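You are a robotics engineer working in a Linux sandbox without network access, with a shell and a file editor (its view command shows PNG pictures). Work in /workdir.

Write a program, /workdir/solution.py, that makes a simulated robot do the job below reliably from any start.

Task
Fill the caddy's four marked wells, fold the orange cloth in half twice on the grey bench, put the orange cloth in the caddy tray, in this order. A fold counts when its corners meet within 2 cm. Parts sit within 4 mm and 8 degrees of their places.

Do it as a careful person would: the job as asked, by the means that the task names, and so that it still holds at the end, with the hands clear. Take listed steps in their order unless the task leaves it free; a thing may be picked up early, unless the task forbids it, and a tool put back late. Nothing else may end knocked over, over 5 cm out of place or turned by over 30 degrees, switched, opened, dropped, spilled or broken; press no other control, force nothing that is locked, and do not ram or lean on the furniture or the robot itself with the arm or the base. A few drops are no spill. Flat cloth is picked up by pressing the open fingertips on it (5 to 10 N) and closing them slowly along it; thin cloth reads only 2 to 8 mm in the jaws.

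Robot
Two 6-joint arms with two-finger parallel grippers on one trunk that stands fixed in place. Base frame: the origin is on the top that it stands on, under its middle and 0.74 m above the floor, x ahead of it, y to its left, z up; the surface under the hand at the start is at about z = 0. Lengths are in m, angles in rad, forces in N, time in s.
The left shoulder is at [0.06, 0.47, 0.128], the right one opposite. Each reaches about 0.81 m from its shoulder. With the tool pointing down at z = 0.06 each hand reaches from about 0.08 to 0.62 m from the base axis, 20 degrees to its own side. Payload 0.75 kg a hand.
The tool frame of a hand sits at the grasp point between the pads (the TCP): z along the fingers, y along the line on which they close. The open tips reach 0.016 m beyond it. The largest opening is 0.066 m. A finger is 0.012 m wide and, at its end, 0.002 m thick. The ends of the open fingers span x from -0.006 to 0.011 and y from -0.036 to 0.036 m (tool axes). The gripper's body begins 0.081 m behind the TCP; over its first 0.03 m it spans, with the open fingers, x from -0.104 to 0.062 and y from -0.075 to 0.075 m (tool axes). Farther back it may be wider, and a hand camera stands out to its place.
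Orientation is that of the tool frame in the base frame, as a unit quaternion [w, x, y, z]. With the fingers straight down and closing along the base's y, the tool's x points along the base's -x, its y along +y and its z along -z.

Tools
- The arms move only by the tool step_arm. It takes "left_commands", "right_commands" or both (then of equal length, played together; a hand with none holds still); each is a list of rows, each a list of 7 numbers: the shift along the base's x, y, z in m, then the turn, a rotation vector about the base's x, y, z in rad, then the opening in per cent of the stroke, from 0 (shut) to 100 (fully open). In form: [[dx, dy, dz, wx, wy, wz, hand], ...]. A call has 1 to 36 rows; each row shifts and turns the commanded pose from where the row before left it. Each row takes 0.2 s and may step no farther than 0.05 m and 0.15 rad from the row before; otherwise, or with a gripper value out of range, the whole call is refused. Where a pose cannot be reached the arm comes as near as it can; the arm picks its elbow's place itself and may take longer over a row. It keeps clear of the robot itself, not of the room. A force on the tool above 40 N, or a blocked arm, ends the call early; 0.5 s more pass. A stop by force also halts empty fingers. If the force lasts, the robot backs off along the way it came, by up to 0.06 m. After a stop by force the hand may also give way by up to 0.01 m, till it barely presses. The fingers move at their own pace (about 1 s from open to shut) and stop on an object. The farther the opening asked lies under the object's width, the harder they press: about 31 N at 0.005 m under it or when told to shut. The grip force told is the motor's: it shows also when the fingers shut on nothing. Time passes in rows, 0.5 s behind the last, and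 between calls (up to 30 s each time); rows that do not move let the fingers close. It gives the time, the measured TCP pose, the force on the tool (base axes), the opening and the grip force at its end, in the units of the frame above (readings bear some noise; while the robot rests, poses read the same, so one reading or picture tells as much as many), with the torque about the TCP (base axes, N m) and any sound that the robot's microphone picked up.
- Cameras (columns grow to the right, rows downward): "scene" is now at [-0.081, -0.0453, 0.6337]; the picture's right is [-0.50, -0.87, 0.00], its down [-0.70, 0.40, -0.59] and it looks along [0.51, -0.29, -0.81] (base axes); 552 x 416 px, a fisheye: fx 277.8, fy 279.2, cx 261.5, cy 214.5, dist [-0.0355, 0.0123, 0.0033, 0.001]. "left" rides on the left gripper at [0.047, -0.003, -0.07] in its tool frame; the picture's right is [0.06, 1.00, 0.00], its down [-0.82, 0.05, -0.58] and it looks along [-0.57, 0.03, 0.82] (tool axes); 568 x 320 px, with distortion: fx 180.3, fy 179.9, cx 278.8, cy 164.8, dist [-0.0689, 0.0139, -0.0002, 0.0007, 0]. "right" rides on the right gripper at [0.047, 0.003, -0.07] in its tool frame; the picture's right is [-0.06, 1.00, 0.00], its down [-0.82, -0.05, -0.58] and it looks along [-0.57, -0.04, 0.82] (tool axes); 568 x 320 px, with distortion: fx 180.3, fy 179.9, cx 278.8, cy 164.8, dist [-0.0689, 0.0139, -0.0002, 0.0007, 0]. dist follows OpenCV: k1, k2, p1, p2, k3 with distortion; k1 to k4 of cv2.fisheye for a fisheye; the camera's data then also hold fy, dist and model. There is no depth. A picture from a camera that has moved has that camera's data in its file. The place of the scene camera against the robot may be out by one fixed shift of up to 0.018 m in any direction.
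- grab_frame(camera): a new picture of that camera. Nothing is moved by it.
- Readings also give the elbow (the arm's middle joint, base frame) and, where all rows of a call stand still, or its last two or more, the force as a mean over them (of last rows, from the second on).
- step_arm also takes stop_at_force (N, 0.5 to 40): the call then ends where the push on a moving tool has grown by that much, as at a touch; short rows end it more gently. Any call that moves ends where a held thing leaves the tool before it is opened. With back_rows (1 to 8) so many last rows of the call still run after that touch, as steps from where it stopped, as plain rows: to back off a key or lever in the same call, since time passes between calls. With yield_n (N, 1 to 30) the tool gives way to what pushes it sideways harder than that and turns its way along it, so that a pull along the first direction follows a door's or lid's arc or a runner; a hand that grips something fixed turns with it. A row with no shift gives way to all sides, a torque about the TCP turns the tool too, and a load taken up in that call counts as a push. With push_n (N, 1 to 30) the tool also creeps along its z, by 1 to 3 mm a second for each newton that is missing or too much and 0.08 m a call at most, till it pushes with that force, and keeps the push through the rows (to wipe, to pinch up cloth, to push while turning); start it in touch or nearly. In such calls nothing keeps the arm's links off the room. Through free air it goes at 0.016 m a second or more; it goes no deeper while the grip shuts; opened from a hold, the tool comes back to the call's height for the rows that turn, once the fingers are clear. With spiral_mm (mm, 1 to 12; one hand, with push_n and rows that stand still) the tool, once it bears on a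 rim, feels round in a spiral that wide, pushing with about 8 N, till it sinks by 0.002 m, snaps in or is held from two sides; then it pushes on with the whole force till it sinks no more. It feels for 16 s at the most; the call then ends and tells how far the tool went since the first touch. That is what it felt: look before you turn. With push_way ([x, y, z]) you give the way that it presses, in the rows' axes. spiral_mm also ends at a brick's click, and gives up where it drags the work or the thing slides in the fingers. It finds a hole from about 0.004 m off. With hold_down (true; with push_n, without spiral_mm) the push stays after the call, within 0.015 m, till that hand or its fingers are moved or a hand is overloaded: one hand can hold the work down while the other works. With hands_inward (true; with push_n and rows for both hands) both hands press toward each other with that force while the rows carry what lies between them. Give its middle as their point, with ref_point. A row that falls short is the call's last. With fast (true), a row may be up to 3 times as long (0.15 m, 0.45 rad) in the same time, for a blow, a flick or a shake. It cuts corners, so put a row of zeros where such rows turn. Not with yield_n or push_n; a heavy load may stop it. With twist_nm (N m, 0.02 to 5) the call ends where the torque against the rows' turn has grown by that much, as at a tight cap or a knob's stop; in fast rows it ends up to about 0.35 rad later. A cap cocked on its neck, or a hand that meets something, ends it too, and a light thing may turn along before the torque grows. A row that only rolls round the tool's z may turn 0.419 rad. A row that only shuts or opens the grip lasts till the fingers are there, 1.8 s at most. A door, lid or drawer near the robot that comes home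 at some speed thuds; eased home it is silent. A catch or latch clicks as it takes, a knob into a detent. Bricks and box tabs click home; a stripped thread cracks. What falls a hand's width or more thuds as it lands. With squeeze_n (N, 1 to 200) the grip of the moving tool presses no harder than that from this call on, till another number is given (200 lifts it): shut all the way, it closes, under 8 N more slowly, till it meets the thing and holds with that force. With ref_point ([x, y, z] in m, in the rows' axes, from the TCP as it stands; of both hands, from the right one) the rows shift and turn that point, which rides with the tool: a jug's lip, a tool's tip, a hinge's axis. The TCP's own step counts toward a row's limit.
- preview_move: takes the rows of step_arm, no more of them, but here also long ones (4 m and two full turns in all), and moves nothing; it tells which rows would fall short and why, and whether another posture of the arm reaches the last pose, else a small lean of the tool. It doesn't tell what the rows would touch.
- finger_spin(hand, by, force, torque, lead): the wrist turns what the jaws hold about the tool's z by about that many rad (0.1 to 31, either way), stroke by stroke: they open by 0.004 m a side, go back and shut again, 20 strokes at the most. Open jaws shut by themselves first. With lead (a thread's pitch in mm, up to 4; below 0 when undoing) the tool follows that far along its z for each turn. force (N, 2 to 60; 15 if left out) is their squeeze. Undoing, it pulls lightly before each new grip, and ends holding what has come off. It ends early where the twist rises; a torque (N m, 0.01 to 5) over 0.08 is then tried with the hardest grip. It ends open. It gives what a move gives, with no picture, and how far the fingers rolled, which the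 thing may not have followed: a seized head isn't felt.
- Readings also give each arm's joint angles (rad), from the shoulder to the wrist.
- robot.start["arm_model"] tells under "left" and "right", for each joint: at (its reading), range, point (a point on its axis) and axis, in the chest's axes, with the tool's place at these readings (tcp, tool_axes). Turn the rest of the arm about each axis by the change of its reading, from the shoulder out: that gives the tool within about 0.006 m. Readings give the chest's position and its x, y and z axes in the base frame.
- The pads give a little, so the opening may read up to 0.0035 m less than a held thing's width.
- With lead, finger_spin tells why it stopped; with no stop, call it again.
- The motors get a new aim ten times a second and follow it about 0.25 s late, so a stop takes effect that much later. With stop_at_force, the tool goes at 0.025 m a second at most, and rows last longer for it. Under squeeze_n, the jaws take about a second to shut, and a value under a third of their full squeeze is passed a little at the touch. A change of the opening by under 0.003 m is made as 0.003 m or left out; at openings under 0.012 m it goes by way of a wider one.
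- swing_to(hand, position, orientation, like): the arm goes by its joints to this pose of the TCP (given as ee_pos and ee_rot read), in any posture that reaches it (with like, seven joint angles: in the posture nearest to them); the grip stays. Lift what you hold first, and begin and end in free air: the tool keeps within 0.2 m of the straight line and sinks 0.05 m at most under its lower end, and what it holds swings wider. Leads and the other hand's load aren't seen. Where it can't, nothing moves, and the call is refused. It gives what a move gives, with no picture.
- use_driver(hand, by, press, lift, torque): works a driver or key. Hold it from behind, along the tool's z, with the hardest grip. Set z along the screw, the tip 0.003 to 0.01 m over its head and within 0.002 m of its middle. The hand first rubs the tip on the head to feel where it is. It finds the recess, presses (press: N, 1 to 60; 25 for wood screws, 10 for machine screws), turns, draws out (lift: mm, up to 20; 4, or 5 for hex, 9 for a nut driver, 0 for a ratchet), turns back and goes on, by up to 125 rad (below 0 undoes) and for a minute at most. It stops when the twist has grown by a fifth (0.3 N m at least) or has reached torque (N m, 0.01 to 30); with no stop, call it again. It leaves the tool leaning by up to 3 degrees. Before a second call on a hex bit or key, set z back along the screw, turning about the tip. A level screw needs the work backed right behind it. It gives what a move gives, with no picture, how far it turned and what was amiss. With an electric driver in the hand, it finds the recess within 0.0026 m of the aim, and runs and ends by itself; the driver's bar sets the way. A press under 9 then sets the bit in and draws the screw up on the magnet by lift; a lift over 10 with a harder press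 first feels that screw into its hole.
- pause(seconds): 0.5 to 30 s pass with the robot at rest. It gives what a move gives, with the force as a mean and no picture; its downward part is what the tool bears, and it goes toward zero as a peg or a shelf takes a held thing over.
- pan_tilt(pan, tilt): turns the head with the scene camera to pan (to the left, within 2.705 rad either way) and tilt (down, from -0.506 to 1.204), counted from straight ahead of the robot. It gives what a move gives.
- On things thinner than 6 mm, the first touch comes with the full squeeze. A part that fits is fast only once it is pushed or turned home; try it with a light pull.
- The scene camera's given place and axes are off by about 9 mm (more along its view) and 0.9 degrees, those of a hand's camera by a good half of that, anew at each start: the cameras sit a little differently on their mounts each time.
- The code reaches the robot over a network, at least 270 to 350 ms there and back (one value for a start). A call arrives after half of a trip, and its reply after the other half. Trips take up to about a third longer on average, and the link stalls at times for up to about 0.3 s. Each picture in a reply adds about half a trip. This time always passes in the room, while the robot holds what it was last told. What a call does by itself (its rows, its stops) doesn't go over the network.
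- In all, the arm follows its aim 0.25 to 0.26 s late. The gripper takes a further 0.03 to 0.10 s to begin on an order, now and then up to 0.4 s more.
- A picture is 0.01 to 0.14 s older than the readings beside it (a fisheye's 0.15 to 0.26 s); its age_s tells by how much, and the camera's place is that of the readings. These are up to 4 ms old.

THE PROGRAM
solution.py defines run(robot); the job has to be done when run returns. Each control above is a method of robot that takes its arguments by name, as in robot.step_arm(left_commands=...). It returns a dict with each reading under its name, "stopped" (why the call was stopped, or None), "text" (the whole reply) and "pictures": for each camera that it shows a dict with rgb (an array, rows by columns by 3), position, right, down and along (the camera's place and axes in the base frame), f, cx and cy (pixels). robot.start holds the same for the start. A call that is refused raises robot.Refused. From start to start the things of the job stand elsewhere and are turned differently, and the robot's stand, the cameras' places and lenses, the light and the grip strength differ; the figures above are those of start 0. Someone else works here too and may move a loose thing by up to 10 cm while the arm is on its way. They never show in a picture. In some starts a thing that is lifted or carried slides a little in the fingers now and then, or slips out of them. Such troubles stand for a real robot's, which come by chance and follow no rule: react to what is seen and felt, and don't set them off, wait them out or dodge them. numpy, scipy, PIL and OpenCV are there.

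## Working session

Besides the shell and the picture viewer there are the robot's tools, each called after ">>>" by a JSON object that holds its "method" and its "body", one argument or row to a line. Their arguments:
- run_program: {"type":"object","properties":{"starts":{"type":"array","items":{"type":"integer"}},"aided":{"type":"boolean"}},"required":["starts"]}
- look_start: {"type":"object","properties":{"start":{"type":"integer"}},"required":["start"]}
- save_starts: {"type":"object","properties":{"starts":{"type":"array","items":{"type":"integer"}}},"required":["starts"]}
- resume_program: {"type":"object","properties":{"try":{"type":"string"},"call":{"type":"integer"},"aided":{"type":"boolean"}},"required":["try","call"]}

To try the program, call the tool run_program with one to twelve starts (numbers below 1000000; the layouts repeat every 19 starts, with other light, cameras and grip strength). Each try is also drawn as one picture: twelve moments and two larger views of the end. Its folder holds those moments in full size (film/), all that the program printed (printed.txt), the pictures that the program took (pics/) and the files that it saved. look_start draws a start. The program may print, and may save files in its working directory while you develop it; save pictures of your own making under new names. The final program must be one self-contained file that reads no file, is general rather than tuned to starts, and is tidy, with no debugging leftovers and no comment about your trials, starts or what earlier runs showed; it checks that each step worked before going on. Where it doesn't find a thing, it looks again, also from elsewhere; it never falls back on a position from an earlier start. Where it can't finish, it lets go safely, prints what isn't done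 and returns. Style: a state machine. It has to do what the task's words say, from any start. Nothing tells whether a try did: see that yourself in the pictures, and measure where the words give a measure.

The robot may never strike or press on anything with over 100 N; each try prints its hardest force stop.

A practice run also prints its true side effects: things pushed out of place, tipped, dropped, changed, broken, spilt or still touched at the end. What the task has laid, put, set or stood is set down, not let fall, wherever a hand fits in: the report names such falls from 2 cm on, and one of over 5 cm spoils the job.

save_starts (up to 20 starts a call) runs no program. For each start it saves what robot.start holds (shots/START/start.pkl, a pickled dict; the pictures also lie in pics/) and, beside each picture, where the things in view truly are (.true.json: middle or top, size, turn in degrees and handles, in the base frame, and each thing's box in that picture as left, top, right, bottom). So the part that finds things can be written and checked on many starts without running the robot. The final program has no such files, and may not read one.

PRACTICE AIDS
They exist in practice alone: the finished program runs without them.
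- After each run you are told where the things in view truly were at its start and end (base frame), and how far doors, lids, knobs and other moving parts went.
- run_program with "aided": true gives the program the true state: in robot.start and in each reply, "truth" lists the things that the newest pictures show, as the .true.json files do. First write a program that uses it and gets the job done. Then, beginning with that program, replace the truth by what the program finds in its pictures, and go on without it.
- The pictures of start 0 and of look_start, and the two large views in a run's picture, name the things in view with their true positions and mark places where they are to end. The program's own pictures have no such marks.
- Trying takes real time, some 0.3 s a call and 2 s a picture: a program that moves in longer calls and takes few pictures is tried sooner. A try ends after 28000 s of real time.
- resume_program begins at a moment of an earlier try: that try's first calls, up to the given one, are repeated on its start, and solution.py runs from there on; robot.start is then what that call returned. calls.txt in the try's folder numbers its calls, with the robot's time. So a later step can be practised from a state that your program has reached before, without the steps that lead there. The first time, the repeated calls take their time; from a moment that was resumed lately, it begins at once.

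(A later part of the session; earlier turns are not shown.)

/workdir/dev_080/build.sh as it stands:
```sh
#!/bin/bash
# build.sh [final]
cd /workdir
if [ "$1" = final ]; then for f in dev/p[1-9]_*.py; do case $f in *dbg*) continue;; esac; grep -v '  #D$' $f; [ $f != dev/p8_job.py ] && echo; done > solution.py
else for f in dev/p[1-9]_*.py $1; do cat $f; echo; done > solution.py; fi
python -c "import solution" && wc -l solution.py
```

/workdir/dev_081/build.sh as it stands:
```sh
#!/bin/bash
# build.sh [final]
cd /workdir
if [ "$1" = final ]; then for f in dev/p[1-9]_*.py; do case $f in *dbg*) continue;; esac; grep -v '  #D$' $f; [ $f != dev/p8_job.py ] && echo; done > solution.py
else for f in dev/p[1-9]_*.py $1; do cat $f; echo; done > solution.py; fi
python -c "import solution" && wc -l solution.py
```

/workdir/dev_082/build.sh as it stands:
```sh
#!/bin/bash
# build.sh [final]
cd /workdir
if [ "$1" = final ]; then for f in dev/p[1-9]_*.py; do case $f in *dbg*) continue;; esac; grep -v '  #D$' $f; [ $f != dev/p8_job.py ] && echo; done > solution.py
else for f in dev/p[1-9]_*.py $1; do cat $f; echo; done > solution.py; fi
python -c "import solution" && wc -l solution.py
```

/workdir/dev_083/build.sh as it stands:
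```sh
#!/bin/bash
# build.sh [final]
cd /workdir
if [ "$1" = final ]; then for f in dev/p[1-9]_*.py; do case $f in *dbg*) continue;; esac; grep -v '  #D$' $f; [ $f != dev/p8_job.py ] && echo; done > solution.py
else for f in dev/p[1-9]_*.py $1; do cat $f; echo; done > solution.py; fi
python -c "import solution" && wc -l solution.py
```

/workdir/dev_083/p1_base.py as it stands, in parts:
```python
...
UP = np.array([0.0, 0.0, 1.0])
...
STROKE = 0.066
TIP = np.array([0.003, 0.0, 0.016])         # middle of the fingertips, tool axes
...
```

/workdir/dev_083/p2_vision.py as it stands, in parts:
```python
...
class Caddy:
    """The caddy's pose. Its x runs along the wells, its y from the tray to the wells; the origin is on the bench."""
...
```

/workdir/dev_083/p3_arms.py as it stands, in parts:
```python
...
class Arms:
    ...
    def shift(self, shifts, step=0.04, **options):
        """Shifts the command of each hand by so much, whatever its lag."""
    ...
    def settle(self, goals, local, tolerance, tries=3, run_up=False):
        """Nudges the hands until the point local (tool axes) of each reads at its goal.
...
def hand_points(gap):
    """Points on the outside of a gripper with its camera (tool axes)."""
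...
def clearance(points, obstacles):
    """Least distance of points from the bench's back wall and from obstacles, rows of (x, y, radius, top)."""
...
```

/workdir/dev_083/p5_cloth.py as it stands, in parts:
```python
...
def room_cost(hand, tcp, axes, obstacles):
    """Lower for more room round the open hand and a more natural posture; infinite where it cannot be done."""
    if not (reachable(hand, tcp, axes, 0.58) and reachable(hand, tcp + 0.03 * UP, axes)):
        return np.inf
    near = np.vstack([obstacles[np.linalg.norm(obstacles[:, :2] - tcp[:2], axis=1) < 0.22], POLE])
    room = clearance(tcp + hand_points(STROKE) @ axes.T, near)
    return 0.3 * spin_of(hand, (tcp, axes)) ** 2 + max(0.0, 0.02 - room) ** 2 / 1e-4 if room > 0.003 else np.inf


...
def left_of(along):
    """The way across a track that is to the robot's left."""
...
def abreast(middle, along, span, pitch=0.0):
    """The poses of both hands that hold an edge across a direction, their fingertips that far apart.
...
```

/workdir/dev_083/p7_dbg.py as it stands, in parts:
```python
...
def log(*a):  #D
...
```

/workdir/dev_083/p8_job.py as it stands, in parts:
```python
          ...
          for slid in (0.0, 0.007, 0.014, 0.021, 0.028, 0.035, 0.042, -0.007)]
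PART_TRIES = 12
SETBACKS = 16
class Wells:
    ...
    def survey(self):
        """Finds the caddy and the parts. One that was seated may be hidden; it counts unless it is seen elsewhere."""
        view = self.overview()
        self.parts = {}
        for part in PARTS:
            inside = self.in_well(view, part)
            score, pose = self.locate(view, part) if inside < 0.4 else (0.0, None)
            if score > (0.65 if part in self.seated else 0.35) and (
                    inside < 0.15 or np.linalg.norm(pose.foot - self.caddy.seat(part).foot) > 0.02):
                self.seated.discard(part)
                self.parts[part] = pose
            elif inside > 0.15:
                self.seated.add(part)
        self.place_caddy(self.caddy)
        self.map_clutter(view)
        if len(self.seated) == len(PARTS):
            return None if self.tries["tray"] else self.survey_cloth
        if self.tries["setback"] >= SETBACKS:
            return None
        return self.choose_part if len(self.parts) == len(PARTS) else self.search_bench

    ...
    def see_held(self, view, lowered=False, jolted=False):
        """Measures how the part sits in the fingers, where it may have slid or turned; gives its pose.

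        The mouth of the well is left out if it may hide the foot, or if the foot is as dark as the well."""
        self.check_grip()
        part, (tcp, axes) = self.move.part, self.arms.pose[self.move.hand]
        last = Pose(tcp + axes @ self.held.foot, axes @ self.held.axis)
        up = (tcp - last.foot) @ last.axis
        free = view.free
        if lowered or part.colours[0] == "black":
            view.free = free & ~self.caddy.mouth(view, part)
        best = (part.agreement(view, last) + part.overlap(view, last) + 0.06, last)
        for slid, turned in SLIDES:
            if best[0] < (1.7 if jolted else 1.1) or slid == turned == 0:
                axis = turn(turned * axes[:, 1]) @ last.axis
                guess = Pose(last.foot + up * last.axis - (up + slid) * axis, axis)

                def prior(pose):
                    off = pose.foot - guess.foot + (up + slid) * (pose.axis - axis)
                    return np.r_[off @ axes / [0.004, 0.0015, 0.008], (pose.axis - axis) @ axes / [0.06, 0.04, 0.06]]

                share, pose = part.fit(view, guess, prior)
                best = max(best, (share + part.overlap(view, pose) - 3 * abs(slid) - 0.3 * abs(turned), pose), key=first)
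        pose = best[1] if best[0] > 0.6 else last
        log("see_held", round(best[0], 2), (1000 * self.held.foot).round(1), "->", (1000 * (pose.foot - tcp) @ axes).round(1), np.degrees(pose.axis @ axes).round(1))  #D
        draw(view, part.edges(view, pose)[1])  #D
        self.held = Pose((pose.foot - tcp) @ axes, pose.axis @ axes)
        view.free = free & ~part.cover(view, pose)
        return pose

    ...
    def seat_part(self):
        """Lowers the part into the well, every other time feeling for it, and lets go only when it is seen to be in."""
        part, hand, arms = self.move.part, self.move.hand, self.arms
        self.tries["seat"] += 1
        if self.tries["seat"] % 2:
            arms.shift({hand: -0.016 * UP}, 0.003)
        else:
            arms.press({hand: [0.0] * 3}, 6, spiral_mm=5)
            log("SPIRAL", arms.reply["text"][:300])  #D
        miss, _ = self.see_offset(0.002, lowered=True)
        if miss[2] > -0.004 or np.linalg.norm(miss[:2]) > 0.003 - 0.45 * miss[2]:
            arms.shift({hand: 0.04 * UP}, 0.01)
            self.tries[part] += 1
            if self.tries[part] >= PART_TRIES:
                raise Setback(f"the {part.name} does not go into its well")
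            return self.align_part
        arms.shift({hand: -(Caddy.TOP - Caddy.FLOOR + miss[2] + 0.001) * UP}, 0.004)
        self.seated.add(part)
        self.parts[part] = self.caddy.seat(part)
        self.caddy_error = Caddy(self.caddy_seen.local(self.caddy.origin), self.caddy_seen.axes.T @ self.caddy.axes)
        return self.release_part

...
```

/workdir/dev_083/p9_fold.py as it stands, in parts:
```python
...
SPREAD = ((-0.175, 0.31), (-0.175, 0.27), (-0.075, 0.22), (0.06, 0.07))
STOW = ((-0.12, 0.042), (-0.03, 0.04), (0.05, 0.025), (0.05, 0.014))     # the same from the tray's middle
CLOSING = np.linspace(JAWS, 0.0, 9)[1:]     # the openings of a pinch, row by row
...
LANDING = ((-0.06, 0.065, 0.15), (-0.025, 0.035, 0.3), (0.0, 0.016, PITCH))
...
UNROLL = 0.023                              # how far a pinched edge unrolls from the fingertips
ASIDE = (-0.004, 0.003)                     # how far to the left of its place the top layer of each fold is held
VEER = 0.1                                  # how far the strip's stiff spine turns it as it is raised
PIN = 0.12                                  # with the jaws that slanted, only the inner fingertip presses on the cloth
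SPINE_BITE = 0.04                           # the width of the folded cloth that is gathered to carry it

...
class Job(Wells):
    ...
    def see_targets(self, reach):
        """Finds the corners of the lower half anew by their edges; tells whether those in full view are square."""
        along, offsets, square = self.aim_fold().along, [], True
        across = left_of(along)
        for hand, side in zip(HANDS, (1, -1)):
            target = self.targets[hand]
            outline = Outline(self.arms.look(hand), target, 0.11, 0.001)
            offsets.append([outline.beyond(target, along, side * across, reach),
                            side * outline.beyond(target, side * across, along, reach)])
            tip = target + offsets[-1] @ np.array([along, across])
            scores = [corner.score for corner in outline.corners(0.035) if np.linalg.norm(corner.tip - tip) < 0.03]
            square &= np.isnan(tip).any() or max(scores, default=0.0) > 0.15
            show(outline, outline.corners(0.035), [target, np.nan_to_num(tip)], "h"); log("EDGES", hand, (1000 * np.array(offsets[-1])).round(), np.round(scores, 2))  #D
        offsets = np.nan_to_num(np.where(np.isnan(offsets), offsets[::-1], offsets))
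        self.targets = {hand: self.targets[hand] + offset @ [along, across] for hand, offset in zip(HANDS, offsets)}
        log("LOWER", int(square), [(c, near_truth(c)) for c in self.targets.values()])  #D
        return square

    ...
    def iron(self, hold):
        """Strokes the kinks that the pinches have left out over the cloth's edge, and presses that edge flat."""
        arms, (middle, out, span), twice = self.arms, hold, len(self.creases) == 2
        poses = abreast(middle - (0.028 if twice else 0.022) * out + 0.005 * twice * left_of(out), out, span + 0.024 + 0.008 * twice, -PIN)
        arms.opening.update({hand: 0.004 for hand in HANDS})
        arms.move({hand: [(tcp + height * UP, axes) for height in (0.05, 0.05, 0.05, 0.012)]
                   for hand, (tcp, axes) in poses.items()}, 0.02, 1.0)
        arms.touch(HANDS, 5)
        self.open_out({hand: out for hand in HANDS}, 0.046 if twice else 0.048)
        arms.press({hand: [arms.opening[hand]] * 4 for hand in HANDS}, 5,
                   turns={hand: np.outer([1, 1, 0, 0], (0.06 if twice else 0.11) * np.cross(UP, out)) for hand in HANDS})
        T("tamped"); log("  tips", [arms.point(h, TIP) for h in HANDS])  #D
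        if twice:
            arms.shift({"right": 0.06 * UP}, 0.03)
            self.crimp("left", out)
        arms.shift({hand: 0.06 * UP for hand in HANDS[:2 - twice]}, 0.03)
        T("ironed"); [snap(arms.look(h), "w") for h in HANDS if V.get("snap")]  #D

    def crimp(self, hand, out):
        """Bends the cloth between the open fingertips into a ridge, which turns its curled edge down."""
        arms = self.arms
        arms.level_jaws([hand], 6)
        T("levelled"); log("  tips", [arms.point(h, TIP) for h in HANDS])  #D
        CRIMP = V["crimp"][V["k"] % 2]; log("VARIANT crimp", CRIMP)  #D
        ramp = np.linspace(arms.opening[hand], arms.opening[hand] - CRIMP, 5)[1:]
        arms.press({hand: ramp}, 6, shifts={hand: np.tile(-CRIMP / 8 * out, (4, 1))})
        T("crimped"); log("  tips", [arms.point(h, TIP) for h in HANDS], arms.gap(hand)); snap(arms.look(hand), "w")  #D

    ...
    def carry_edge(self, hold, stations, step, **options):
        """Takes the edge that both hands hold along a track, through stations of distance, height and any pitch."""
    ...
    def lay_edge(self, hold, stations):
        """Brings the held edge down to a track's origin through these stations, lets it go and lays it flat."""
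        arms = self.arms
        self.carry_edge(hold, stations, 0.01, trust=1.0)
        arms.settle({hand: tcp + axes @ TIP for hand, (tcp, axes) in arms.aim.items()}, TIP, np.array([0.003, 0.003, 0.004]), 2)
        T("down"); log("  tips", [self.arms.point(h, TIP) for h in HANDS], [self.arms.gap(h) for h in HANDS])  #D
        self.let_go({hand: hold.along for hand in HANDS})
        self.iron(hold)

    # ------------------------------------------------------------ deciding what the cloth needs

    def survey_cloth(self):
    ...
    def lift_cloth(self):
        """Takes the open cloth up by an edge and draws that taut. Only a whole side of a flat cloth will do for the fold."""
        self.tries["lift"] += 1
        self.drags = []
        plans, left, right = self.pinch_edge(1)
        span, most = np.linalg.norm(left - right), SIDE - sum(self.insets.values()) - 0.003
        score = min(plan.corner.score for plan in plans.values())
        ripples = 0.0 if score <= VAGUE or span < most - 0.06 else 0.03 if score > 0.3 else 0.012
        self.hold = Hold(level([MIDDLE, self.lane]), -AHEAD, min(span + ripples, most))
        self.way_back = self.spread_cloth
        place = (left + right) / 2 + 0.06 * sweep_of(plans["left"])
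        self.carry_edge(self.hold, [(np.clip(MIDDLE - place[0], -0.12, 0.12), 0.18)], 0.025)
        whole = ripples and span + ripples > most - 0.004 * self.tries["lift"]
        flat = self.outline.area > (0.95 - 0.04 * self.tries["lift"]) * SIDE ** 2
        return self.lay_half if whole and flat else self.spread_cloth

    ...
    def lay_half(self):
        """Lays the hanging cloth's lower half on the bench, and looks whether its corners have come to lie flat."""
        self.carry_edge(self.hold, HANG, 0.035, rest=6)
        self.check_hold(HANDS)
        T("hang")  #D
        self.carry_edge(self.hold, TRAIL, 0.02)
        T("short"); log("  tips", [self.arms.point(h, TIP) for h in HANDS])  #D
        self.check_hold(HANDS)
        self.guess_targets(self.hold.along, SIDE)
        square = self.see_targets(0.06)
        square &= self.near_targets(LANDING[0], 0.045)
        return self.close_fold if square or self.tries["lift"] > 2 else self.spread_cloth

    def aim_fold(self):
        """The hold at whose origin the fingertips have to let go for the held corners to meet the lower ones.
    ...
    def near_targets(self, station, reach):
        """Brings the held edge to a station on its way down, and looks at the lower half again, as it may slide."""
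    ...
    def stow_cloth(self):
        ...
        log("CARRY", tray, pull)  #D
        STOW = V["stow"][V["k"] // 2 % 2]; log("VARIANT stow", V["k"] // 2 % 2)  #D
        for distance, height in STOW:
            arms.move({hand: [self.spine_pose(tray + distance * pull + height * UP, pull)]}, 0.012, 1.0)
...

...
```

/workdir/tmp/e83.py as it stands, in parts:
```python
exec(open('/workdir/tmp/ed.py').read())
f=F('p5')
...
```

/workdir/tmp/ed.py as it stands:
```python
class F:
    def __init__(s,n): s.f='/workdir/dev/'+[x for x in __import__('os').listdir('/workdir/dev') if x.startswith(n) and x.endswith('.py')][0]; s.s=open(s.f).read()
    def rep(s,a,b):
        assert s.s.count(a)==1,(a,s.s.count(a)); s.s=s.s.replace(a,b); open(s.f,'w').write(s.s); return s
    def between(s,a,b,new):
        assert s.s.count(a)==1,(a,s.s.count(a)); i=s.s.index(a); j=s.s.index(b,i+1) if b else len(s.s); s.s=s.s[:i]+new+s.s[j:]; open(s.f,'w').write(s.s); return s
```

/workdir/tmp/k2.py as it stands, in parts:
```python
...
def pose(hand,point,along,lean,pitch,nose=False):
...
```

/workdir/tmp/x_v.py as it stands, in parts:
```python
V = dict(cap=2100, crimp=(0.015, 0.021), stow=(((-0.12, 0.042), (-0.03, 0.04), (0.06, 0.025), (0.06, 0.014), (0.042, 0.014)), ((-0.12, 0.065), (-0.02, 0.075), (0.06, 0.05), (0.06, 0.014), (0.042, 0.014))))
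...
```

```bash
cd /workdir/tmp; python m.py 083; python g14.py 083 | cut -c1-220; cat g14.py
```

```text
  0 F1  18/ 18 | FOLD2  22/ 15 mean 13 z [ 2  2 15 19] | LAST  21/ 15 mean 12 z [ 6  6 21 23] 
  1 F1  15/ 13 | FOLD2  17/ 15 mean  9 z [ 1  8  9 14] | LAST  17/ 14 mean  9 z [ 5 14 15 17] 
  2 F1  23/ 22 | FOLD2  40/ 33 mean 28 z [ 2  3  4 26] | LAST  36/ 31 mean 25 z [ 5  6 11 25] 
  4 F1  18/ 18 | FOLD2  23/ 23 mean 16 z [ 2  3  9 17] | LAST  41/ 40 mean 25 z [ 5  5 12 15] 
  5 F1  15/ 11 | FOLD2  38/ 29 mean 23 z [ 1  3  5 26] | LAST  32/ 32 mean 18 z [ 5  8 19 25] 
  6 F1  12/  7 | FOLD2  19/ 19 mean 11 z [1 4 7 9]     | LAST  24/ 23 mean 14 z [ 5  6 10 17] 
  8 F1  18/ 16 | FOLD2  23/ 22 mean 15 z [ 5  5  6 10] | LAST  30/ 30 mean 20 z [5 5 7 9]     
 11 F1  34/ 33 | FOLD2  35/ 31 mean 24 z [ 1  5 10 27] | LAST  50/ 46 mean 28 z [ 9 15 23 29] 
 12 F1  13/ 12 | FOLD2  39/ 34 mean 26 z [ 1  1 11 20] | LAST  67/ 65 mean 47 z [ 5  5 11 22] 
 15 F1  18/ 16 | FOLD2  29/ 29 mean 18 z [1 1 3 4]     | LAST  34/ 34 mean 20 z [ 5  5  7 10] 
 16 F1  54/ 54 | FOLD2 128/127 mean 79 z [ 2  3  8 17] | LAST 138/138 mean 82 z [ 5  5 11 19] 
 18 F1  24/ 23 | FOLD2  48/ 48 mean 25 z [1 1 1 9]     | LAST  63/ 63 mean 35 z [1 1 2 4]     
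083 median [18. 17. 33. 30. 21. 36. 34. 23.] <=20 [8 8 2 3 6 1 2 4] of 12
-- 0
  256 down    a0 (-30  -8  17) b0 (-25 -18  21) b1 ( -7   1   4) a1 (  0   0   4) tip (-27 -22  15)
  257 parted  a0 (-27  -7  22) b0 (-23 -16  23) b1 ( -6   3   3) a1 (  0   0   3) 
  258 free    a0 (-22  -4  19) b0 ( -2 -10  24) b1 ( -6   3   2) a1 (  0   0   2) 
  263 pressed a0 (-21  -3  21) b0 ( -1  -9  24) b1 ( -7   3   3) a1 (  0   0   3) tip (-52 -12   5)
  264 opened  a0 ( -2   2   8) b0 (  2  -5  21) b1 ( -7   3   2) a1 (  0   0   1) tip (-33  -8   7)
  265 tamped  a0 ( -1   3   2) b0 (  9   3  12) b1 ( -7   3   1) a1 (  0   0   1) tip (-32  -7   4)
  269 levelled a0 ( -2   5   1) b0 ( 12   3  10) b1 ( -7   3   1) a1 (  0   0   1) tip (-32  -5   4)
  270 crimped a0 ( -8   5   1) b0 (  6   4  13) b1 ( -7   2   1) a1 (  0   0   1) tip (-33  -4   4)
  272 ironed  a0 ( -6   6  15) b0 (  7  -3  19) b1 ( -6   3   2) a1 (  0   0   2) 
-- 1
  291 down    a0 (-35  11  24) b0 (-28   7  33) b1 ( -6   2  18) a1 (  0   0   5) tip (-35 -15  15)
  292 parted  a0 (-27  10  29) b0 (-16   5  28) b1 ( -6   4  14) a1 (  0   0   3) 
  293 free    a0 (-19   8  28) b0 ( -9   5  22) b1 ( -6   3  12) a1 (  0   0   1) 
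  297 pressed a0 (-26   9  24) b0 ( -8   4  20) b1 ( -5   3  10) a1 (  0   0   1) tip (-60  -1   2)
  298 opened  a0 ( -6   7   2) b0 (  1   3   5) b1 ( -4   1   3) a1 (  0   0   1) tip (-40   0   2)
  299 tamped  a0 ( -6   8   0) b0 (  1   4   3) b1 ( -3   1   1) a1 (  0   0   1) tip (-39   1   1)
  303 levelled a0 ( -7  10   0) b0 (  0   4   4) b1 ( -3   2   1) a1 (  0   0   1) tip (-40   3   1)
  304 crimped a0 (-11  10   0) b0 (  0   6   5) b1 ( -4   1   1) a1 (  0   0   1) tip (-34   3   0)
  306 ironed  a0 ( -9  12   9) b0 ( -2   5  14) b1 ( -4   3   8) a1 (  0   0   1) 
-- 2
  326 down    a0 (-32  -4  23) b0 (-18  17  29) b1 (  2  -3   3) a1 (  0   0   3) tip (-39 -10  14)
  327 parted  a0 (-34  -5  24) b0 ( -7   6  29) b1 (  3  -3   3) a1 (  0   0   3) 
  328 free    a0 (-28  -6  23) b0 (  0   8  13) b1 (  2  -2   4) a1 (  0   0   3) 
  332 pressed a0 (-27  -5  24) b0 (  1   9  11) b1 (  2  -2   4) a1 (  0   0   3) tip (-62   4   0)
  333 opened  a0 (-25  -3  23) b0 (  3   7   6) b1 (  2  -2   3) a1 (  0   0   2) tip (-42   2   2)
  334 tamped  a0 (-24  -2  22) b0 (  4   5   1) b1 (  3  -3   2) a1 (  0   0   1) tip (-41   3  -1)
  338 levelled a0 (-24  -1  22) b0 (  4   7   1) b1 (  3  -3   2) a1 (  0   0   1) tip (-41   6  -2)
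  339 crimped a0 (-26  -2  28) b0 ( -9  14   1) b1 (  2  -3   2) a1 (  0   0   1) tip (-43   8  -2)
  341 ironed  a0 (-30  -1  26) b0 ( -3  12   4) b1 (  3  -3   3) a1 (  0   0   2) 
-- 4
  260 down    a0 (-27  -6  14) b0 (-18  -8  22) b1 (  1 -22   3) a1 (  0   0   8) tip (-19 -28  15)
  261 parted  a0 (-18 -11  28) b0 (-11 -11  27) b1 (  1 -23   1) a1 (  0   0   3) 
  262 free    a0 ( -6  -9  28) b0 (  4  -8  20) b1 (  1 -23   3) a1 (  0   0   8) 
  266 pressed a0 ( -5  -3  21) b0 (  4  -8  20) b1 (  2 -23   3) a1 (  0   0   6) tip (-44 -14   5)
  267 opened  a0 (  2  -5   3) b0 (  9  -8  17) b1 (  0 -24   2) a1 (  0   0   2) tip (-25 -11   6)
  268 tamped  a0 (  1  -4   1) b0 ( 14  -7  11) b1 (  0 -23   2) a1 (  0   0   0) tip (-25 -11   5)
  272 levelled a0 (  2  -5   1) b0 ( 12 -10  15) b1 ( -1 -25   2) a1 (  0   0   0) tip (-24 -11   5)
  273 crimped a0 (  1  -5   1) b0 ( 15  -9  14) b1 (  3 -25   2) a1 (  0   0   0) tip (-18 -11   5)
  275 ironed  a0 (  0  -1   9) b0 ( 10  -8  17) b1 (  1 -23   2) a1 (  0   0   3) 
-- 5
  367 down    a0 (-46  -2  24) b0 (-41  -6  29) b1 (-18  17   1) a1 (  0   0   1) tip (-53 -20  15)
  368 parted  a0 (-45  -7  45) b0 (-16 -14  29) b1 (-21  13   8) a1 (  0   0   1) 
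  369 free    a0 (-28  -8  29) b0 ( -9 -10  15) b1 (-15  14   3) a1 (  0   0   1) 
  374 pressed a0 (-28  -7  27) b0 ( -9 -11  12) b1 (-16  15   3) a1 (  0   0   1) tip (-83  -7   3)
  375 opened  a0 (-28  -5  26) b0 (-10 -10   6) b1 (-16  16   3) a1 (  0   0   1) tip (-63  -5   5)
  376 tamped  a0 (-29  -6  28) b0 ( -9 -14   5) b1 (-15  16   3) a1 (  0   0   1) tip (-63  -1   2)
  380 levelled a0 (-29  -6  26) b0 ( -9 -14   5) b1 (-16  15   3) a1 (  0   0   1) tip (-61   3   1)
  381 crimped a0 (-29  -6  26) b0 ( -9 -14   5) b1 (-16  15   3) a1 (  0   0   1) tip (-62   2   1)
  383 ironed  a0 (-29  -6  26) b0 ( -9 -14   5) b1 (-16  15   3) a1 (  0   0   1) 
-- 6
  283 down    a0 (-19 -11  22) b0 (-17 -13  23) b1 ( -1   0  12) a1 (  0   0   2) tip (-17 -29  16)
  284 parted  a0 (-12  -7  29) b0 ( -6  -8  30) b1 (  0   1   9) a1 (  0   0   1) 
  285 free    a0 (  0  -5  24) b0 (  4  -1  19) b1 ( -1   2   6) a1 (  0   0   1) 
  290 pressed a0 (  2  -2  23) b0 (  6   0  18) b1 ( -1   3   4) a1 (  0   0   1) tip (-43 -20   7)
  291 opened  a0 ( 10   3  10) b0 ( 14   3  13) b1 ( -1   3   3) a1 (  0   0   1) tip (-23 -13   8)
  292 tamped  a0 ( 10   2   1) b0 ( 18   1   1) b1 ( -2   3   0) a1 (  0   0   0) tip (-25 -12   5)
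  296 levelled a0 (  9   2   1) b0 ( 18   0   2) b1 ( -2   3   1) a1 (  0   0   0) tip (-25 -10   5)
  297 crimped a0 ( -4   1   1) b0 (  7   4   8) b1 (-17  -1   1) a1 (  0   0   1) tip (-28 -10   5)
  299 ironed  a0 (  2   5   7) b0 ( 13   2   9) b1 ( -6   2   4) a1 (  0   0   1) 
-- 8
  344 down    a0 (-20  -4  21) b0 ( -4 -11  36) b1 (  1 -14   2) a1 (  0   0   2) tip (-20 -23  15)
  345 parted  a0 (-18  -2  23) b0 (  4  -5  25) b1 (  2 -11   2) a1 (  0   0   1) 
  346 free    a0 (-19  -1  23) b0 (  4  -5   8) b1 (  3 -10   5) a1 (  0   0   4) 
  351 pressed a0 (-15   0   7) b0 (  7  -7   5) b1 (  4 -11   5) a1 (  0   0   4) tip (-47  -8   3)
  352 opened  a0 (-14  -1   5) b0 (  6  -8   5) b1 (  3 -11   5) a1 (  0   0   4) tip (-28  -4   4)
  353 tamped  a0 (-14   0   4) b0 (  6  -8   4) b1 (  3 -11   4) a1 (  0   0   2) tip (-28  -2   2)
  357 levelled a0 (-14   1   5) b0 (  5  -7   5) b1 (  2 -10   5) a1 (  0   0   3) tip (-30   1   2)
  358 crimped a0 (-13  -2   4) b0 (  5  -7   5) b1 (  2 -11   5) a1 (  0   0   4) tip (-29   1   2)
  360 ironed  a0 (-16   3  10) b0 (  4  -7   5) b1 (  2 -11   6) a1 (  0   0   5) 
-- 11
  295 down    a0 (-30 -23  10) b0 (-22  -2  27) b1 (-21   4   1) a1 (  0   0   4) tip (-21 -31  16)
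  296 parted  a0 (-34 -21  20) b0 (-22   1  37) b1 (-23   5   1) a1 (  0   0   4) 
  297 free    a0 (-30 -21  17) b0 ( -3   7  14) b1 (-22   4   1) a1 (  0   0   4) 
  301 pressed a0 (-31 -22  20) b0 ( -5   8  17) b1 (-24   5   1) a1 (  0   0   5) tip (-52 -13   8)
  302 opened  a0 ( -7 -21  16) b0 (  1   8  10) b1 (-25   4   1) a1 (  0   0   4) tip (-32 -14  11)
  303 tamped  a0 ( -6 -20  10) b0 (  0   9   5) b1 (-25   5   1) a1 (  0   0   1) tip (-32 -12   8)
  307 levelled a0 ( -8 -19  10) b0 (  0   9   5) b1 (-25   4   1) a1 (  0   0   1) tip (-32 -12   8)
  308 crimped a0 ( -9 -21   5) b0 ( -5   8   3) b1 (-22  -2   1) a1 (  0   0   1) tip (-24 -15   9)
  310 ironed  a0 (-16 -20  27) b0 ( -5   9  10) b1 (-26   1   1) a1 (  0   0   5) 
-- 12
  343 down    a0 (-26  -9  26) b0 (-11   0  41) b1 (  5  -9   1) a1 (  0   0   1) tip (-37 -19  16)
  344 parted  a0 (-34   2  18) b0 ( -7   3  35) b1 (  6  -8   1) a1 (  0   0   1) 
  345 free    a0 (-26   2  21) b0 (  8   5   7) b1 (  7  -8   1) a1 (  0   0   1) 
  350 pressed a0 (-54  -3  11) b0 (-52   8  12) b1 (  5  -9   1) a1 (  0   0   1) tip (-71   4  -1)
  351 opened  a0 (-52  -4  11) b0 ( -4  -1  26) b1 (  6  -9   1) a1 (  0   0   1) tip (-51   9  -1)
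  352 tamped  a0 (-52  -4  11) b0 ( -9   0  30) b1 (  6  -9   1) a1 (  0   0   1) tip (-51   6  -2)
  356 levelled a0 (-27 -10  20) b0 (  5  -2  11) b1 (  7  -8   1) a1 (  0   0   1) tip (-47  10  -3)
  357 crimped a0 (-27 -10  20) b0 (  5  -2  11) b1 (  7  -8   1) a1 (  0   0   1) tip (-44  10  -3)
  359 ironed  a0 (-27 -10  20) b0 (  5  -2  11) b1 (  7  -8   1) a1 (  0   0   1) 
-- 15
  266 down    a0 (-27 -13  22) b0 (-11 -27  35) b1 (  3 -15   7) a1 (  0   0   1) tip (-30 -28  16)
  267 parted  a0 (-15 -12  26) b0 (  8 -24  30) b1 (  3 -15   7) a1 (  0   0   1) 
  268 free    a0 ( -5  -7   5) b0 ( 23 -14   1) b1 (  3 -15   4) a1 (  0   0   1) 
  273 pressed a0 ( -6  -7   5) b0 ( 22 -13   1) b1 (  3 -14   4) a1 (  0   0   1) tip (-57 -20   2)
  274 opened  a0 ( -4  -7   3) b0 ( 24 -14   1) b1 (  3 -14   2) a1 (  0   0   1) tip (-39 -14   4)
  275 tamped  a0 ( -7 -11   2) b0 ( 25 -14   1) b1 (  3 -15   2) a1 (  0   0   1) tip (-38 -11   0)
  279 levelled a0 ( -5  -5   5) b0 ( 22 -14   1) b1 (  2 -14   3) a1 (  0   0   1) tip (-38  -8   0)
  280 crimped a0 ( -7  -5   5) b0 ( 21 -16   1) b1 (  2 -15   3) a1 (  0   0   1) tip (-49  -9   0)
  282 ironed  a0 ( -6  -5   4) b0 ( 22 -15   1) b1 (  2 -15   3) a1 (  0   0   1) 
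-- 16
  363 down    a0 (-46 -95  19) b0 (-19  -8  26) b1 (  7   2   5) a1 (  0   0   4) tip (-10 -36  16)
  364 parted  a0 (-57 -97  20) b0 (-16  -6  25) b1 (  7   3   4) a1 (  0   0   2) 
  365 free    a0 (-51 -101  19) b0 (  9  -6  20) b1 (  8   3   5) a1 (  0   0   3) 
  369 pressed a0 (-64 -101  21) b0 (-60 -31   3) b1 (  8   3   5) a1 (  0   0   3) tip (-45 -29   9)
  370 opened  a0 (-59 -104  17) b0 (-58 -33   3) b1 (  8   4   4) a1 (  0   0   3) tip (-23 -24  10)
  371 tamped  a0 (-60 -106  17) b0 (-59 -33   4) b1 (  7   3   4) a1 (  0   0   1) tip (-24 -25   9)
  375 levelled a0 (-62 -104  17) b0 (-61 -31   3) b1 (  8   3   3) a1 (  0   0   1) tip (-24 -23   8)
  376 crimped a0 (-49 -98  16) b0 (-38 -25   3) b1 (  4   4   4) a1 (  0   0   1) tip (-13 -22   8)
  378 ironed  a0 (-57 -105  17) b0 (-60 -29   8) b1 (  8   5   3) a1 (  0   0   2) 
-- 18
  459 down    a0 (-26   7  21) b0 (-16   1  30) b1 ( 10 -14  10) a1 (  0   0   1) tip (-31 -18  16)
  460 parted  a0 (-31  14  31) b0 ( -8   8  24) b1 ( 10 -13   7) a1 (  0   0   1) 
  461 free    a0 (-21  16  29) b0 ( -2  17   1) b1 ( 10 -12   3) a1 (  0   0   1) 
  465 pressed a0 (-25  18  25) b0 ( -3  22   1) b1 ( 10 -12   3) a1 (  0   0   1) tip (-56   2   4)
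  466 opened  a0 ( -3  19  13) b0 ( -2  29   1) b1 ( 10 -13   1) a1 (  0   0   1) tip (-34  -2   7)
  467 tamped  a0 ( -2  21   5) b0 ( -4  33   1) b1 ( 10 -13   3) a1 (  0   0   0) tip (-34  -2   4)
  471 levelled a0 ( -2  23   6) b0 ( -3  34   1) b1 (  9 -14   3) a1 (  0   0   0) tip (-34   0   4)
  472 crimped a0 (  1  21   7) b0 ( -6  33   1) b1 ( 12 -11   2) a1 (  0   0   0) tip (-26  -2   4)
  474 ironed  a0 ( -1  26   9) b0 ( -2  35   1) b1 ( 12 -11   1) a1 (  0   0   1) 
import sys,re,numpy as np
from g1 import starts,f
from g7 import rows
pre=sys.argv[1]
for s in sys.argv[2:] or starts(pre):
    L=rows(pre,s); I=[i for i,x in enumerate(L) if x['tag']=='FOLD2']
    for i in I:
        j=max(k for k in range(i) if L[k]['tag']=='hang'); c=L[j]['c']; o=np.argsort(-c[:,2]); b,a=o[:2],o[2:]
        k=max(k for k in range(i) if L[k]['tag']=='before'); c=L[k]['c']; a0,a1=sorted(a,key=lambda n:c[n,0]); b0,b1=sorted(b,key=lambda n:c[n,0])
        print('--',s)
        for x in L[k:i+1]:
            if x['c'] is not None and x['tag'] in('down','parted','free','pressed','opened','tamped','levelled','crimped','ironed'):
                c=x['c']; t=x.get('tips'); o=c[a1]*[1,1,0]
                print('  %3d %-7s'%(x['n'],x['tag']),'a0',f(c[a0]-o),'b0',f(c[b0]-o),'b1',f(c[b1]-o),'a1',f(c[a1]-o),('tip '+f(t[0]-o)) if t is not None else '')
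```

```bash
cd /workdir/tmp; python g7.py 083 | cut -c1-250 | head -70; cat mkv.py
```

```text
-- 0 sense 1 PINCH 211 [26, 27] ['0.88', '0.8'] yaw 4
  193 short  up-lo (129 -37 107) (143 -30  97) lo moved (  0   0   0) (  0   0   0) tip-lo (130 -50  89)(144   1  95)
       AIM [302. 31. 0.] 180 
       LOWER 1 [] ['[4,-1,7]', '[-8,4,1]']
       AIM [303. 45. 0.] -180 
  196 high   up-lo ( 81 -25  80) ( 87 -18  68) lo moved ( -9   2   0) (  4   1   0) tip-lo ( 85 -38  63)( 88  14  67)
       AIM [303. 45. 0.] -180 
       LOWER 1 [] ['[1,-3,7]', '[-2,-1,1]']
       AIM [299. 50. 0.] -179 
  199 high   up-lo ( 41 -19  46) ( 50 -12  36) lo moved (-13   3   0) (  5   2   0) tip-lo ( 48 -32  30)( 50  20  35)
       AIM [299. 50. 0.] -179 
       LOWER 1 [] ['[0,-2,7]', '[0,-3,1]']
       AIM [297. 51. 0.] -179 
  204 down   up-lo ( 18 -17  20) ( 24 -11  15) lo moved (-22   6   0) (  6   5   0) tip-lo ( 30 -31   8)( 21  24  16)
  206 free   up-lo (  8 -12  12) ( 14  -4   1) lo moved (-24   8  -2) (  5   4   0) 
  211 opened up-lo ( -3 -11  -1) ( 19  -1   1) lo moved (-20   8  -4) (  9   3   0) 
  213 ironed up-lo ( -5 -11  -1) ( 18  -1   1) lo moved (-23  11  -2) (  6   4   0) 
  213 FOLD1  up-lo ( -5 -11  -1) ( 18  -1   1) lo moved (-23  11  -2) (  6   4   0) 
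-- 1 sense 1 PINCH 213 [22, 27] ['0.95', '0.6'] yaw -7
  229 short  up-lo (146  51  84) (130  64 119) lo moved (  0   0   0) (  0   0   0) tip-lo (151  28  76)(132  63  95)
       AIM [297. 102. 0.] 180 
       LOWER 0 [] ['[-12,-17,23]', '[6,-5,2]']
       AIM [292. 86. 0.] 179 
  232 high   up-lo ( 79  27  48) ( 68  44  93) lo moved (  8   0   4) ( -5  -4   0) tip-lo ( 86   2  42)( 75  39  68)
       AIM [292. 86. 0.] 179 
       LOWER 1 [] ['[-4,-9,27]', '[2,0,2]']
       AIM [291. 77. 0.] 179 
  235 high   up-lo ( 45  18  15) ( 37  36  61) lo moved ( 10   0   5) (-12  -8   0) tip-lo ( 51 -10  11)( 48  30  37)
       AIM [291. 77. 0.] 179 
       LOWER 1 [] ['[3,-1,28]', '[-2,3,2]']
       AIM [286. 70. 0.] 179 
  240 down   up-lo ( 30  11 -13) ( 20  30  35) lo moved ( 12   2   0) (-33 -12   0) tip-lo ( 19 -22  -7)( 42  24  14)
  242 free   up-lo (  2  -5  11) ( -1  15   4) lo moved (  5  24 -11) (-39   1   1) 
  247 opened up-lo ( -3  -6  11) (  0  14   6) lo moved (  8  26 -17) (-35   2  -1) 
  249 ironed up-lo ( -4  -8  13) ( -1  13   5) lo moved (  4  25 -18) (-41  -2  -1) 
  249 FOLD1  up-lo ( -4  -8  13) ( -1  13   5) lo moved (  4  25 -18) (-41  -2  -1) 
-- 2 sense 1 PINCH 214 [23, 25] ['0.76', '0.89'] yaw -2
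  230 short  up-lo (125 -29  92) (148 -16  93) lo moved (  0   0   0) (  0   0   0) tip-lo (128 -47  91)(149   0  92)
       AIM [302. 90. 0.] 180 
       LOWER 1 [] ['[-1,0,5]', '[8,8,1]']
       AIM [299. 115. 0.] 174 
  233 high   up-lo ( 81 -16  64) ( 72  -2  69) lo moved ( -1   1   0) (  0   0   0) tip-lo ( 82 -36  64)( 75  13  66)
       AIM [299. 115. 0.] 174 
       LOWER 1 [] ['[-3,0,5]', '[6,4,1]']
       AIM [300. 118. 0.] 174 
  236 high   up-lo ( 47 -11  30) ( 38   1  38) lo moved ( -1   1   0) (  0   0   0) tip-lo ( 48 -33  32)( 42  16  34)
       AIM [300. 118. 0.] 174 
       LOWER 1 [] ['[-1,4,5]', '[2,3,1]']
       AIM [301. 116. 0.] 175 
  241 down   up-lo ( 35  -7   7) ( 14   3  19) lo moved (-11   5   0) (  1   3   0) tip-lo ( 32 -37  11)( 21  16  16)
  243 free   up-lo (  8  -1   0) (-16  12   6) lo moved (-12   4  -1) ( -2  -1   0) 
  248 opened up-lo (  3  -1   1) (-17  12   3) lo moved ( -7   5  -2) (  1  -1   0) 
  250 ironed up-lo (  3   1   1) (-19  13   3) lo moved (-14   1  -2) ( -3  -6   0) 
  250 FOLD1  up-lo (  3   1   1) (-19  13   3) lo moved (-14   1  -2) ( -3  -6   0) 
-- 4 sense 1 PINCH 211 [23, 28] ['0.94', '0.77'] yaw -8
  198 short  up-lo (152  30  88) (150  30 113) lo moved (  0   0   0) (  0   0   0) tip-lo (157   7  88)(150  52  90)
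       AIM [303. 128. 0.] 180 
       LOWER 1 [] ['[-7,-3,9]', '[-2,1,1]']
       AIM [290. 122. 0.] 179 
  201 high   up-lo ( 85   9  57) ( 82  21  95) lo moved (  2   0   0) ( -4  -1   0) tip-lo ( 88 -16  59)( 85  36  66)
       AIM [290. 122. 0.] 179 
       LOWER 1 [] ['[-1,3,9]', '[-1,6,1]']
       AIM [285. 117. 0.] 178 
  204 high   up-lo ( 49   5  26) ( 42  13  64) lo moved (  4   0   0) (-11  -5   0) tip-lo ( 52 -23  28)( 51  28  36)
       AIM [285. 117. 0.] 178 
       LOWER 1 [] ['[2,8,9]', '[-2,6,1]']
       AIM [282. 113. 0.] 177 
  209 down   up-lo ( 23   1   6) ( 20   8  41) lo moved ( 11  -1   0) (-28  -6   0) tip-lo ( 17 -31   6)( 41  23  19)
  211 free   up-lo ( 12  -4  -2) ( 11   2  10) lo moved ( 11   2  -4) (-29  -5   0) 
  216 opened up-lo ( 17  -5  -5) (  9   2   6) lo moved ( 15   1  -1) (-26  -5   0) 
# mkv.py 'V dict source' starts...
import sys,pickle,numpy as np
t=[]
for i,s in enumerate(map(int,sys.argv[2:])):
    r=pickle.load(open(f'/workdir/shots/{s}/start.pkl','rb')); t.append(([round(float(x),3) for x in [*r['left_ee_pos'],*r['right_ee_pos']]],i))
open('/workdir/tmp/x_v.py','w').write(f'V = {sys.argv[1]}\nV["ks"] = {t}\n')
```

```bash
cd /workdir; cat > tmp/e84.py <<'EOF'
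exec(open('/workdir/tmp/ed.py').read())
p=F('p9')
p.rep('STOW = ((-0.12, 0.042), (-0.03, 0.04), (0.05, 0.025), (0.05, 0.014))','STOW = ((-0.12, 0.065), (-0.02, 0.075), (0.05, 0.05), (0.05, 0.014))')
p.rep('ASIDE = (-0.004, 0.003)','ASIDE = (-0.001, 0.003)')
p.rep('SPINE_BITE = 0.04 ','CRIMP = 0.021                               # how far the jaws close to turn a curled edge down\nSPINE_BITE = 0.04 ')
p.rep('''        CRIMP = V["crimp"][V["k"] % 2]; log("VARIANT crimp", CRIMP)  #D\n''','')
p.rep('''        STOW = V["stow"][V["k"] // 2 % 2]; log("VARIANT stow", V["k"] // 2 % 2)  #D\n''','')
p.rep('''poses = abreast(middle - (0.028 if twice else 0.022) * out + 0.005 * twice * left_of(out), out, span + 0.024 + 0.008 * twice, -PIN)''',
      '''back, wider = (0.027, 0.016) if twice else (0.022, 0.02)
        poses = abreast(middle - back * out, out, span + wider, -PIN)''')
p.rep('max(scores, default=0.0) > 0.15','max(scores, default=0.0) > 0.3')
p.rep('''        square = self.see_targets(0.06)
        square &= self.near_targets(LANDING[0], 0.045)
        return self.close_fold if square or self.tries["lift"] > 2 else self.spread_cloth''',
'''        self.see_targets(0.06)
        if self.near_targets(LANDING[0], 0.045) or self.tries["curl"] == 2:
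            return self.close_fold
        self.tries["curl"] += 1
        return self.spread_cloth''')
p.rep('SIDE - sum(self.insets.values()) - 0.003','SIDE - sum(self.insets.values()) - 0.008')
p.rep('''        self.carry_edge(hold, stations, 0.01, trust=1.0)
        arms.settle({hand: tcp + axes @ TIP for hand, (tcp, axes) in arms.aim.items()}, TIP, np.array([0.003, 0.003, 0.004]), 2)
''','''        try:
            self.carry_edge(hold, stations, 0.01, trust=1.0)
        except Setback:
            self.carry_edge(hold, stations[-1:], 0.01, trust=1.0)
        with suppress(Setback):
            goals = {hand: tcp + axes @ TIP for hand, (tcp, axes) in arms.aim.items()}
            arms.settle(goals, TIP, np.array([0.003, 0.003, 0.004]), 2)
''')
p=F('p5')
p.rep('''    room = clearance(tcp + hand_points(STROKE) @ axes.T, near)
''','''    sweep = TIP + np.outer(np.linspace(-0.02, 0.02, 5), [0, 1, 0])
    room = clearance(tcp + np.vstack([hand_points(STROKE), sweep]) @ axes.T, near)
''')
p=F('p8')
p.rep('0.3 * abs(turned)','0.8 * abs(turned)')
p.rep('''        if miss[2] > -0.004 or np.linalg.norm(miss[:2]) > 0.003 - 0.45 * miss[2]:
            arms.shift({hand: 0.04 * UP}, 0.01)
''','''        entered = miss[2] < -0.004 and np.linalg.norm(miss[:2]) < 0.003 - 0.45 * miss[2]
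        if entered:
            arms.shift({hand: -(Caddy.TOP - Caddy.FLOOR + miss[2] + 0.001) * UP}, 0.004)
        if not entered or arms.pose[hand][0][2] - arms.aim[hand][0][2] > JAM:
            arms.shift({hand: (0.04 + 0.02 * entered) * UP}, 0.01)
''')
p.rep('''        arms.shift({hand: -(Caddy.TOP - Caddy.FLOOR + miss[2] + 0.001) * UP}, 0.004)
        self.seated.add(part)''','''        self.seated.add(part)''')
p.rep('PART_TRIES = 12','JAM = 0.021                 # a hand that stays this far above its command is held up\nPART_TRIES = 12')
EOF
python tmp/e84.py; diff -r dev dev_083 | grep -c '^[<>]'; cd tmp; python g19.py 2>&1 | tail -30; cat g19.py
```

```text
45
239 [[ 0.238  1.9    6.3   10.6   13.116 15.51 ]
 [ 3.438  4.7    7.8   11.62  13.2   16.354]]
[(np.float64(13.2), 10.2, '/082_start13', 'duster'), (np.float64(13.5), 5.2, 's/080_start2', 'brush'), (np.float64(13.8), 7.7, 's/083_start2', 'bottle'), (np.float64(14.5), 5.6, '/076_start16', 'bottle'), (np.float64(15.2), 7.2, 's/080_start2', 'bottle'), (np.float64(15.7), 6.7, '/083_start16', 'bottle'), (np.float64(16.2), 5.1, '/076_start17', 'bottle'), (np.float64(26.4), 30.2, '/083_start15', 'brush')]
/076_start14 #52 0.37 [13.6 -0.  51.5] [ 8.7 -0.8 45.1] [ -2.6   1.5 -57.2]
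/076_start14 #154 0.4 [24.3  2.9 47. ] [34.4  1.9 42.7] [-31.4  -2.7 -47.9]
/076_start14 #202 0.29 [35.   0.5 37.5] [41.4  0.2 31.3] [-43.3  -0.2 -37.5]
/076_start15 #55 0.25 [ 6.1  0.1 51.7] [-24.3   0.6  47.9] [ 22.9  -0.3 -52.5]
s/076_start9 #15 0.76 [12.6 -0.  53.2] [16.1 -0.2 73.6] [ -8.7   0.1 -56.6]
/082_start13 #12 1.6 [34.4  0.  46.6] [44.3 -0.9 67. ] [-31.5   0.7 -47.9]
/082_start16 #47 1.35 [10.3  0.  48.4] [ 4.9  2.3 50.8] [ -5.1  -4.1 -56.9]
/082_start17 #15 1.46 [35.6 -0.  46. ] [52.  -0.2 73.1] [-31.9   0.2 -47.6]
s/082_start2 #12 1.63 [29.2 -0.  49.4] [36.5  0.6 65.4] [-23.5  -0.7 -52.3]
/083_start11 #12 1.72 [20.6  0.  52.3] [21.6 -0.3 62.7] [-16.4  -0.1 -54.9]
/083_start12 #12 1.69 [32.6  0.  46.4] [40.3  2.1 60.3] [-29.4  -2.1 -49.1]
/083_start12 #124 1.21 [33.5  0.  52.6] [42.4  2.8 73.7] [-25.6  -2.3 -51.2]
/083_start15 #54 0.83 [ 5.5 -0.2 52.5] [17.8 -0.3 57.4] [-15.8   0.2 -55.1]
import sys,re,glob,numpy as np
A=[];J=[]
for d in sorted(glob.glob('/workdir/runs/0[78]*_start*')):
    try: L=open(d+'/log.txt').read().split('\n')
    except: continue
    for i,l in enumerate(L):
        if 'STATE release_part' in l and ' move right' in L[i-1] and 'OFFSET' in L[i-2]:
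            lag=np.array(re.findall(r'lag \[(.*?)\]',L[i-1])[0].split(),float); F=eval(re.findall(r'F (\[.*?\])',L[i-1])[0]); A.append((lag[2],F[2],d[-12:],l.split()[-1]))
        if ' see_held ' in l:
            v=[np.array(x.split(),float) for x in re.findall(r'\[(.*?)\]',l)]
            if np.linalg.norm(v[0]-v[1])>6: J.append((d[-12:],l.split()[0],l.split()[2],v[0],v[1],v[2]))
a=np.array([x[:2] for x in A]); print(len(a),np.percentile(a,[1,10,50,90,97,99],axis=0).T); print(sorted(A)[-8:])
for j in J[-45:]: print(*j)
```

```bash
cd /workdir; echo 'V = dict(cap=1600)' > tmp/x_v.py; dev/build.sh tmp/x_v.py; (cd tmp; timeout 100 python sm.py 2>&1 | tail -5)
```

```text
2192 solution.py
AIM [329.  83.   0.] -168
EDGES left [nan -3.] []
EDGES right [-15.  -5.] [0.93]
LOWER 1 [(array([0.3159, 0.2181, 0.    ]), None), (array([ 0.3722, -0.0488,  0.    ]), None)]
FOLD1 5 high True [[373.0, -43.0, 1.0], [289.0, 217.0, 6.0]]
```

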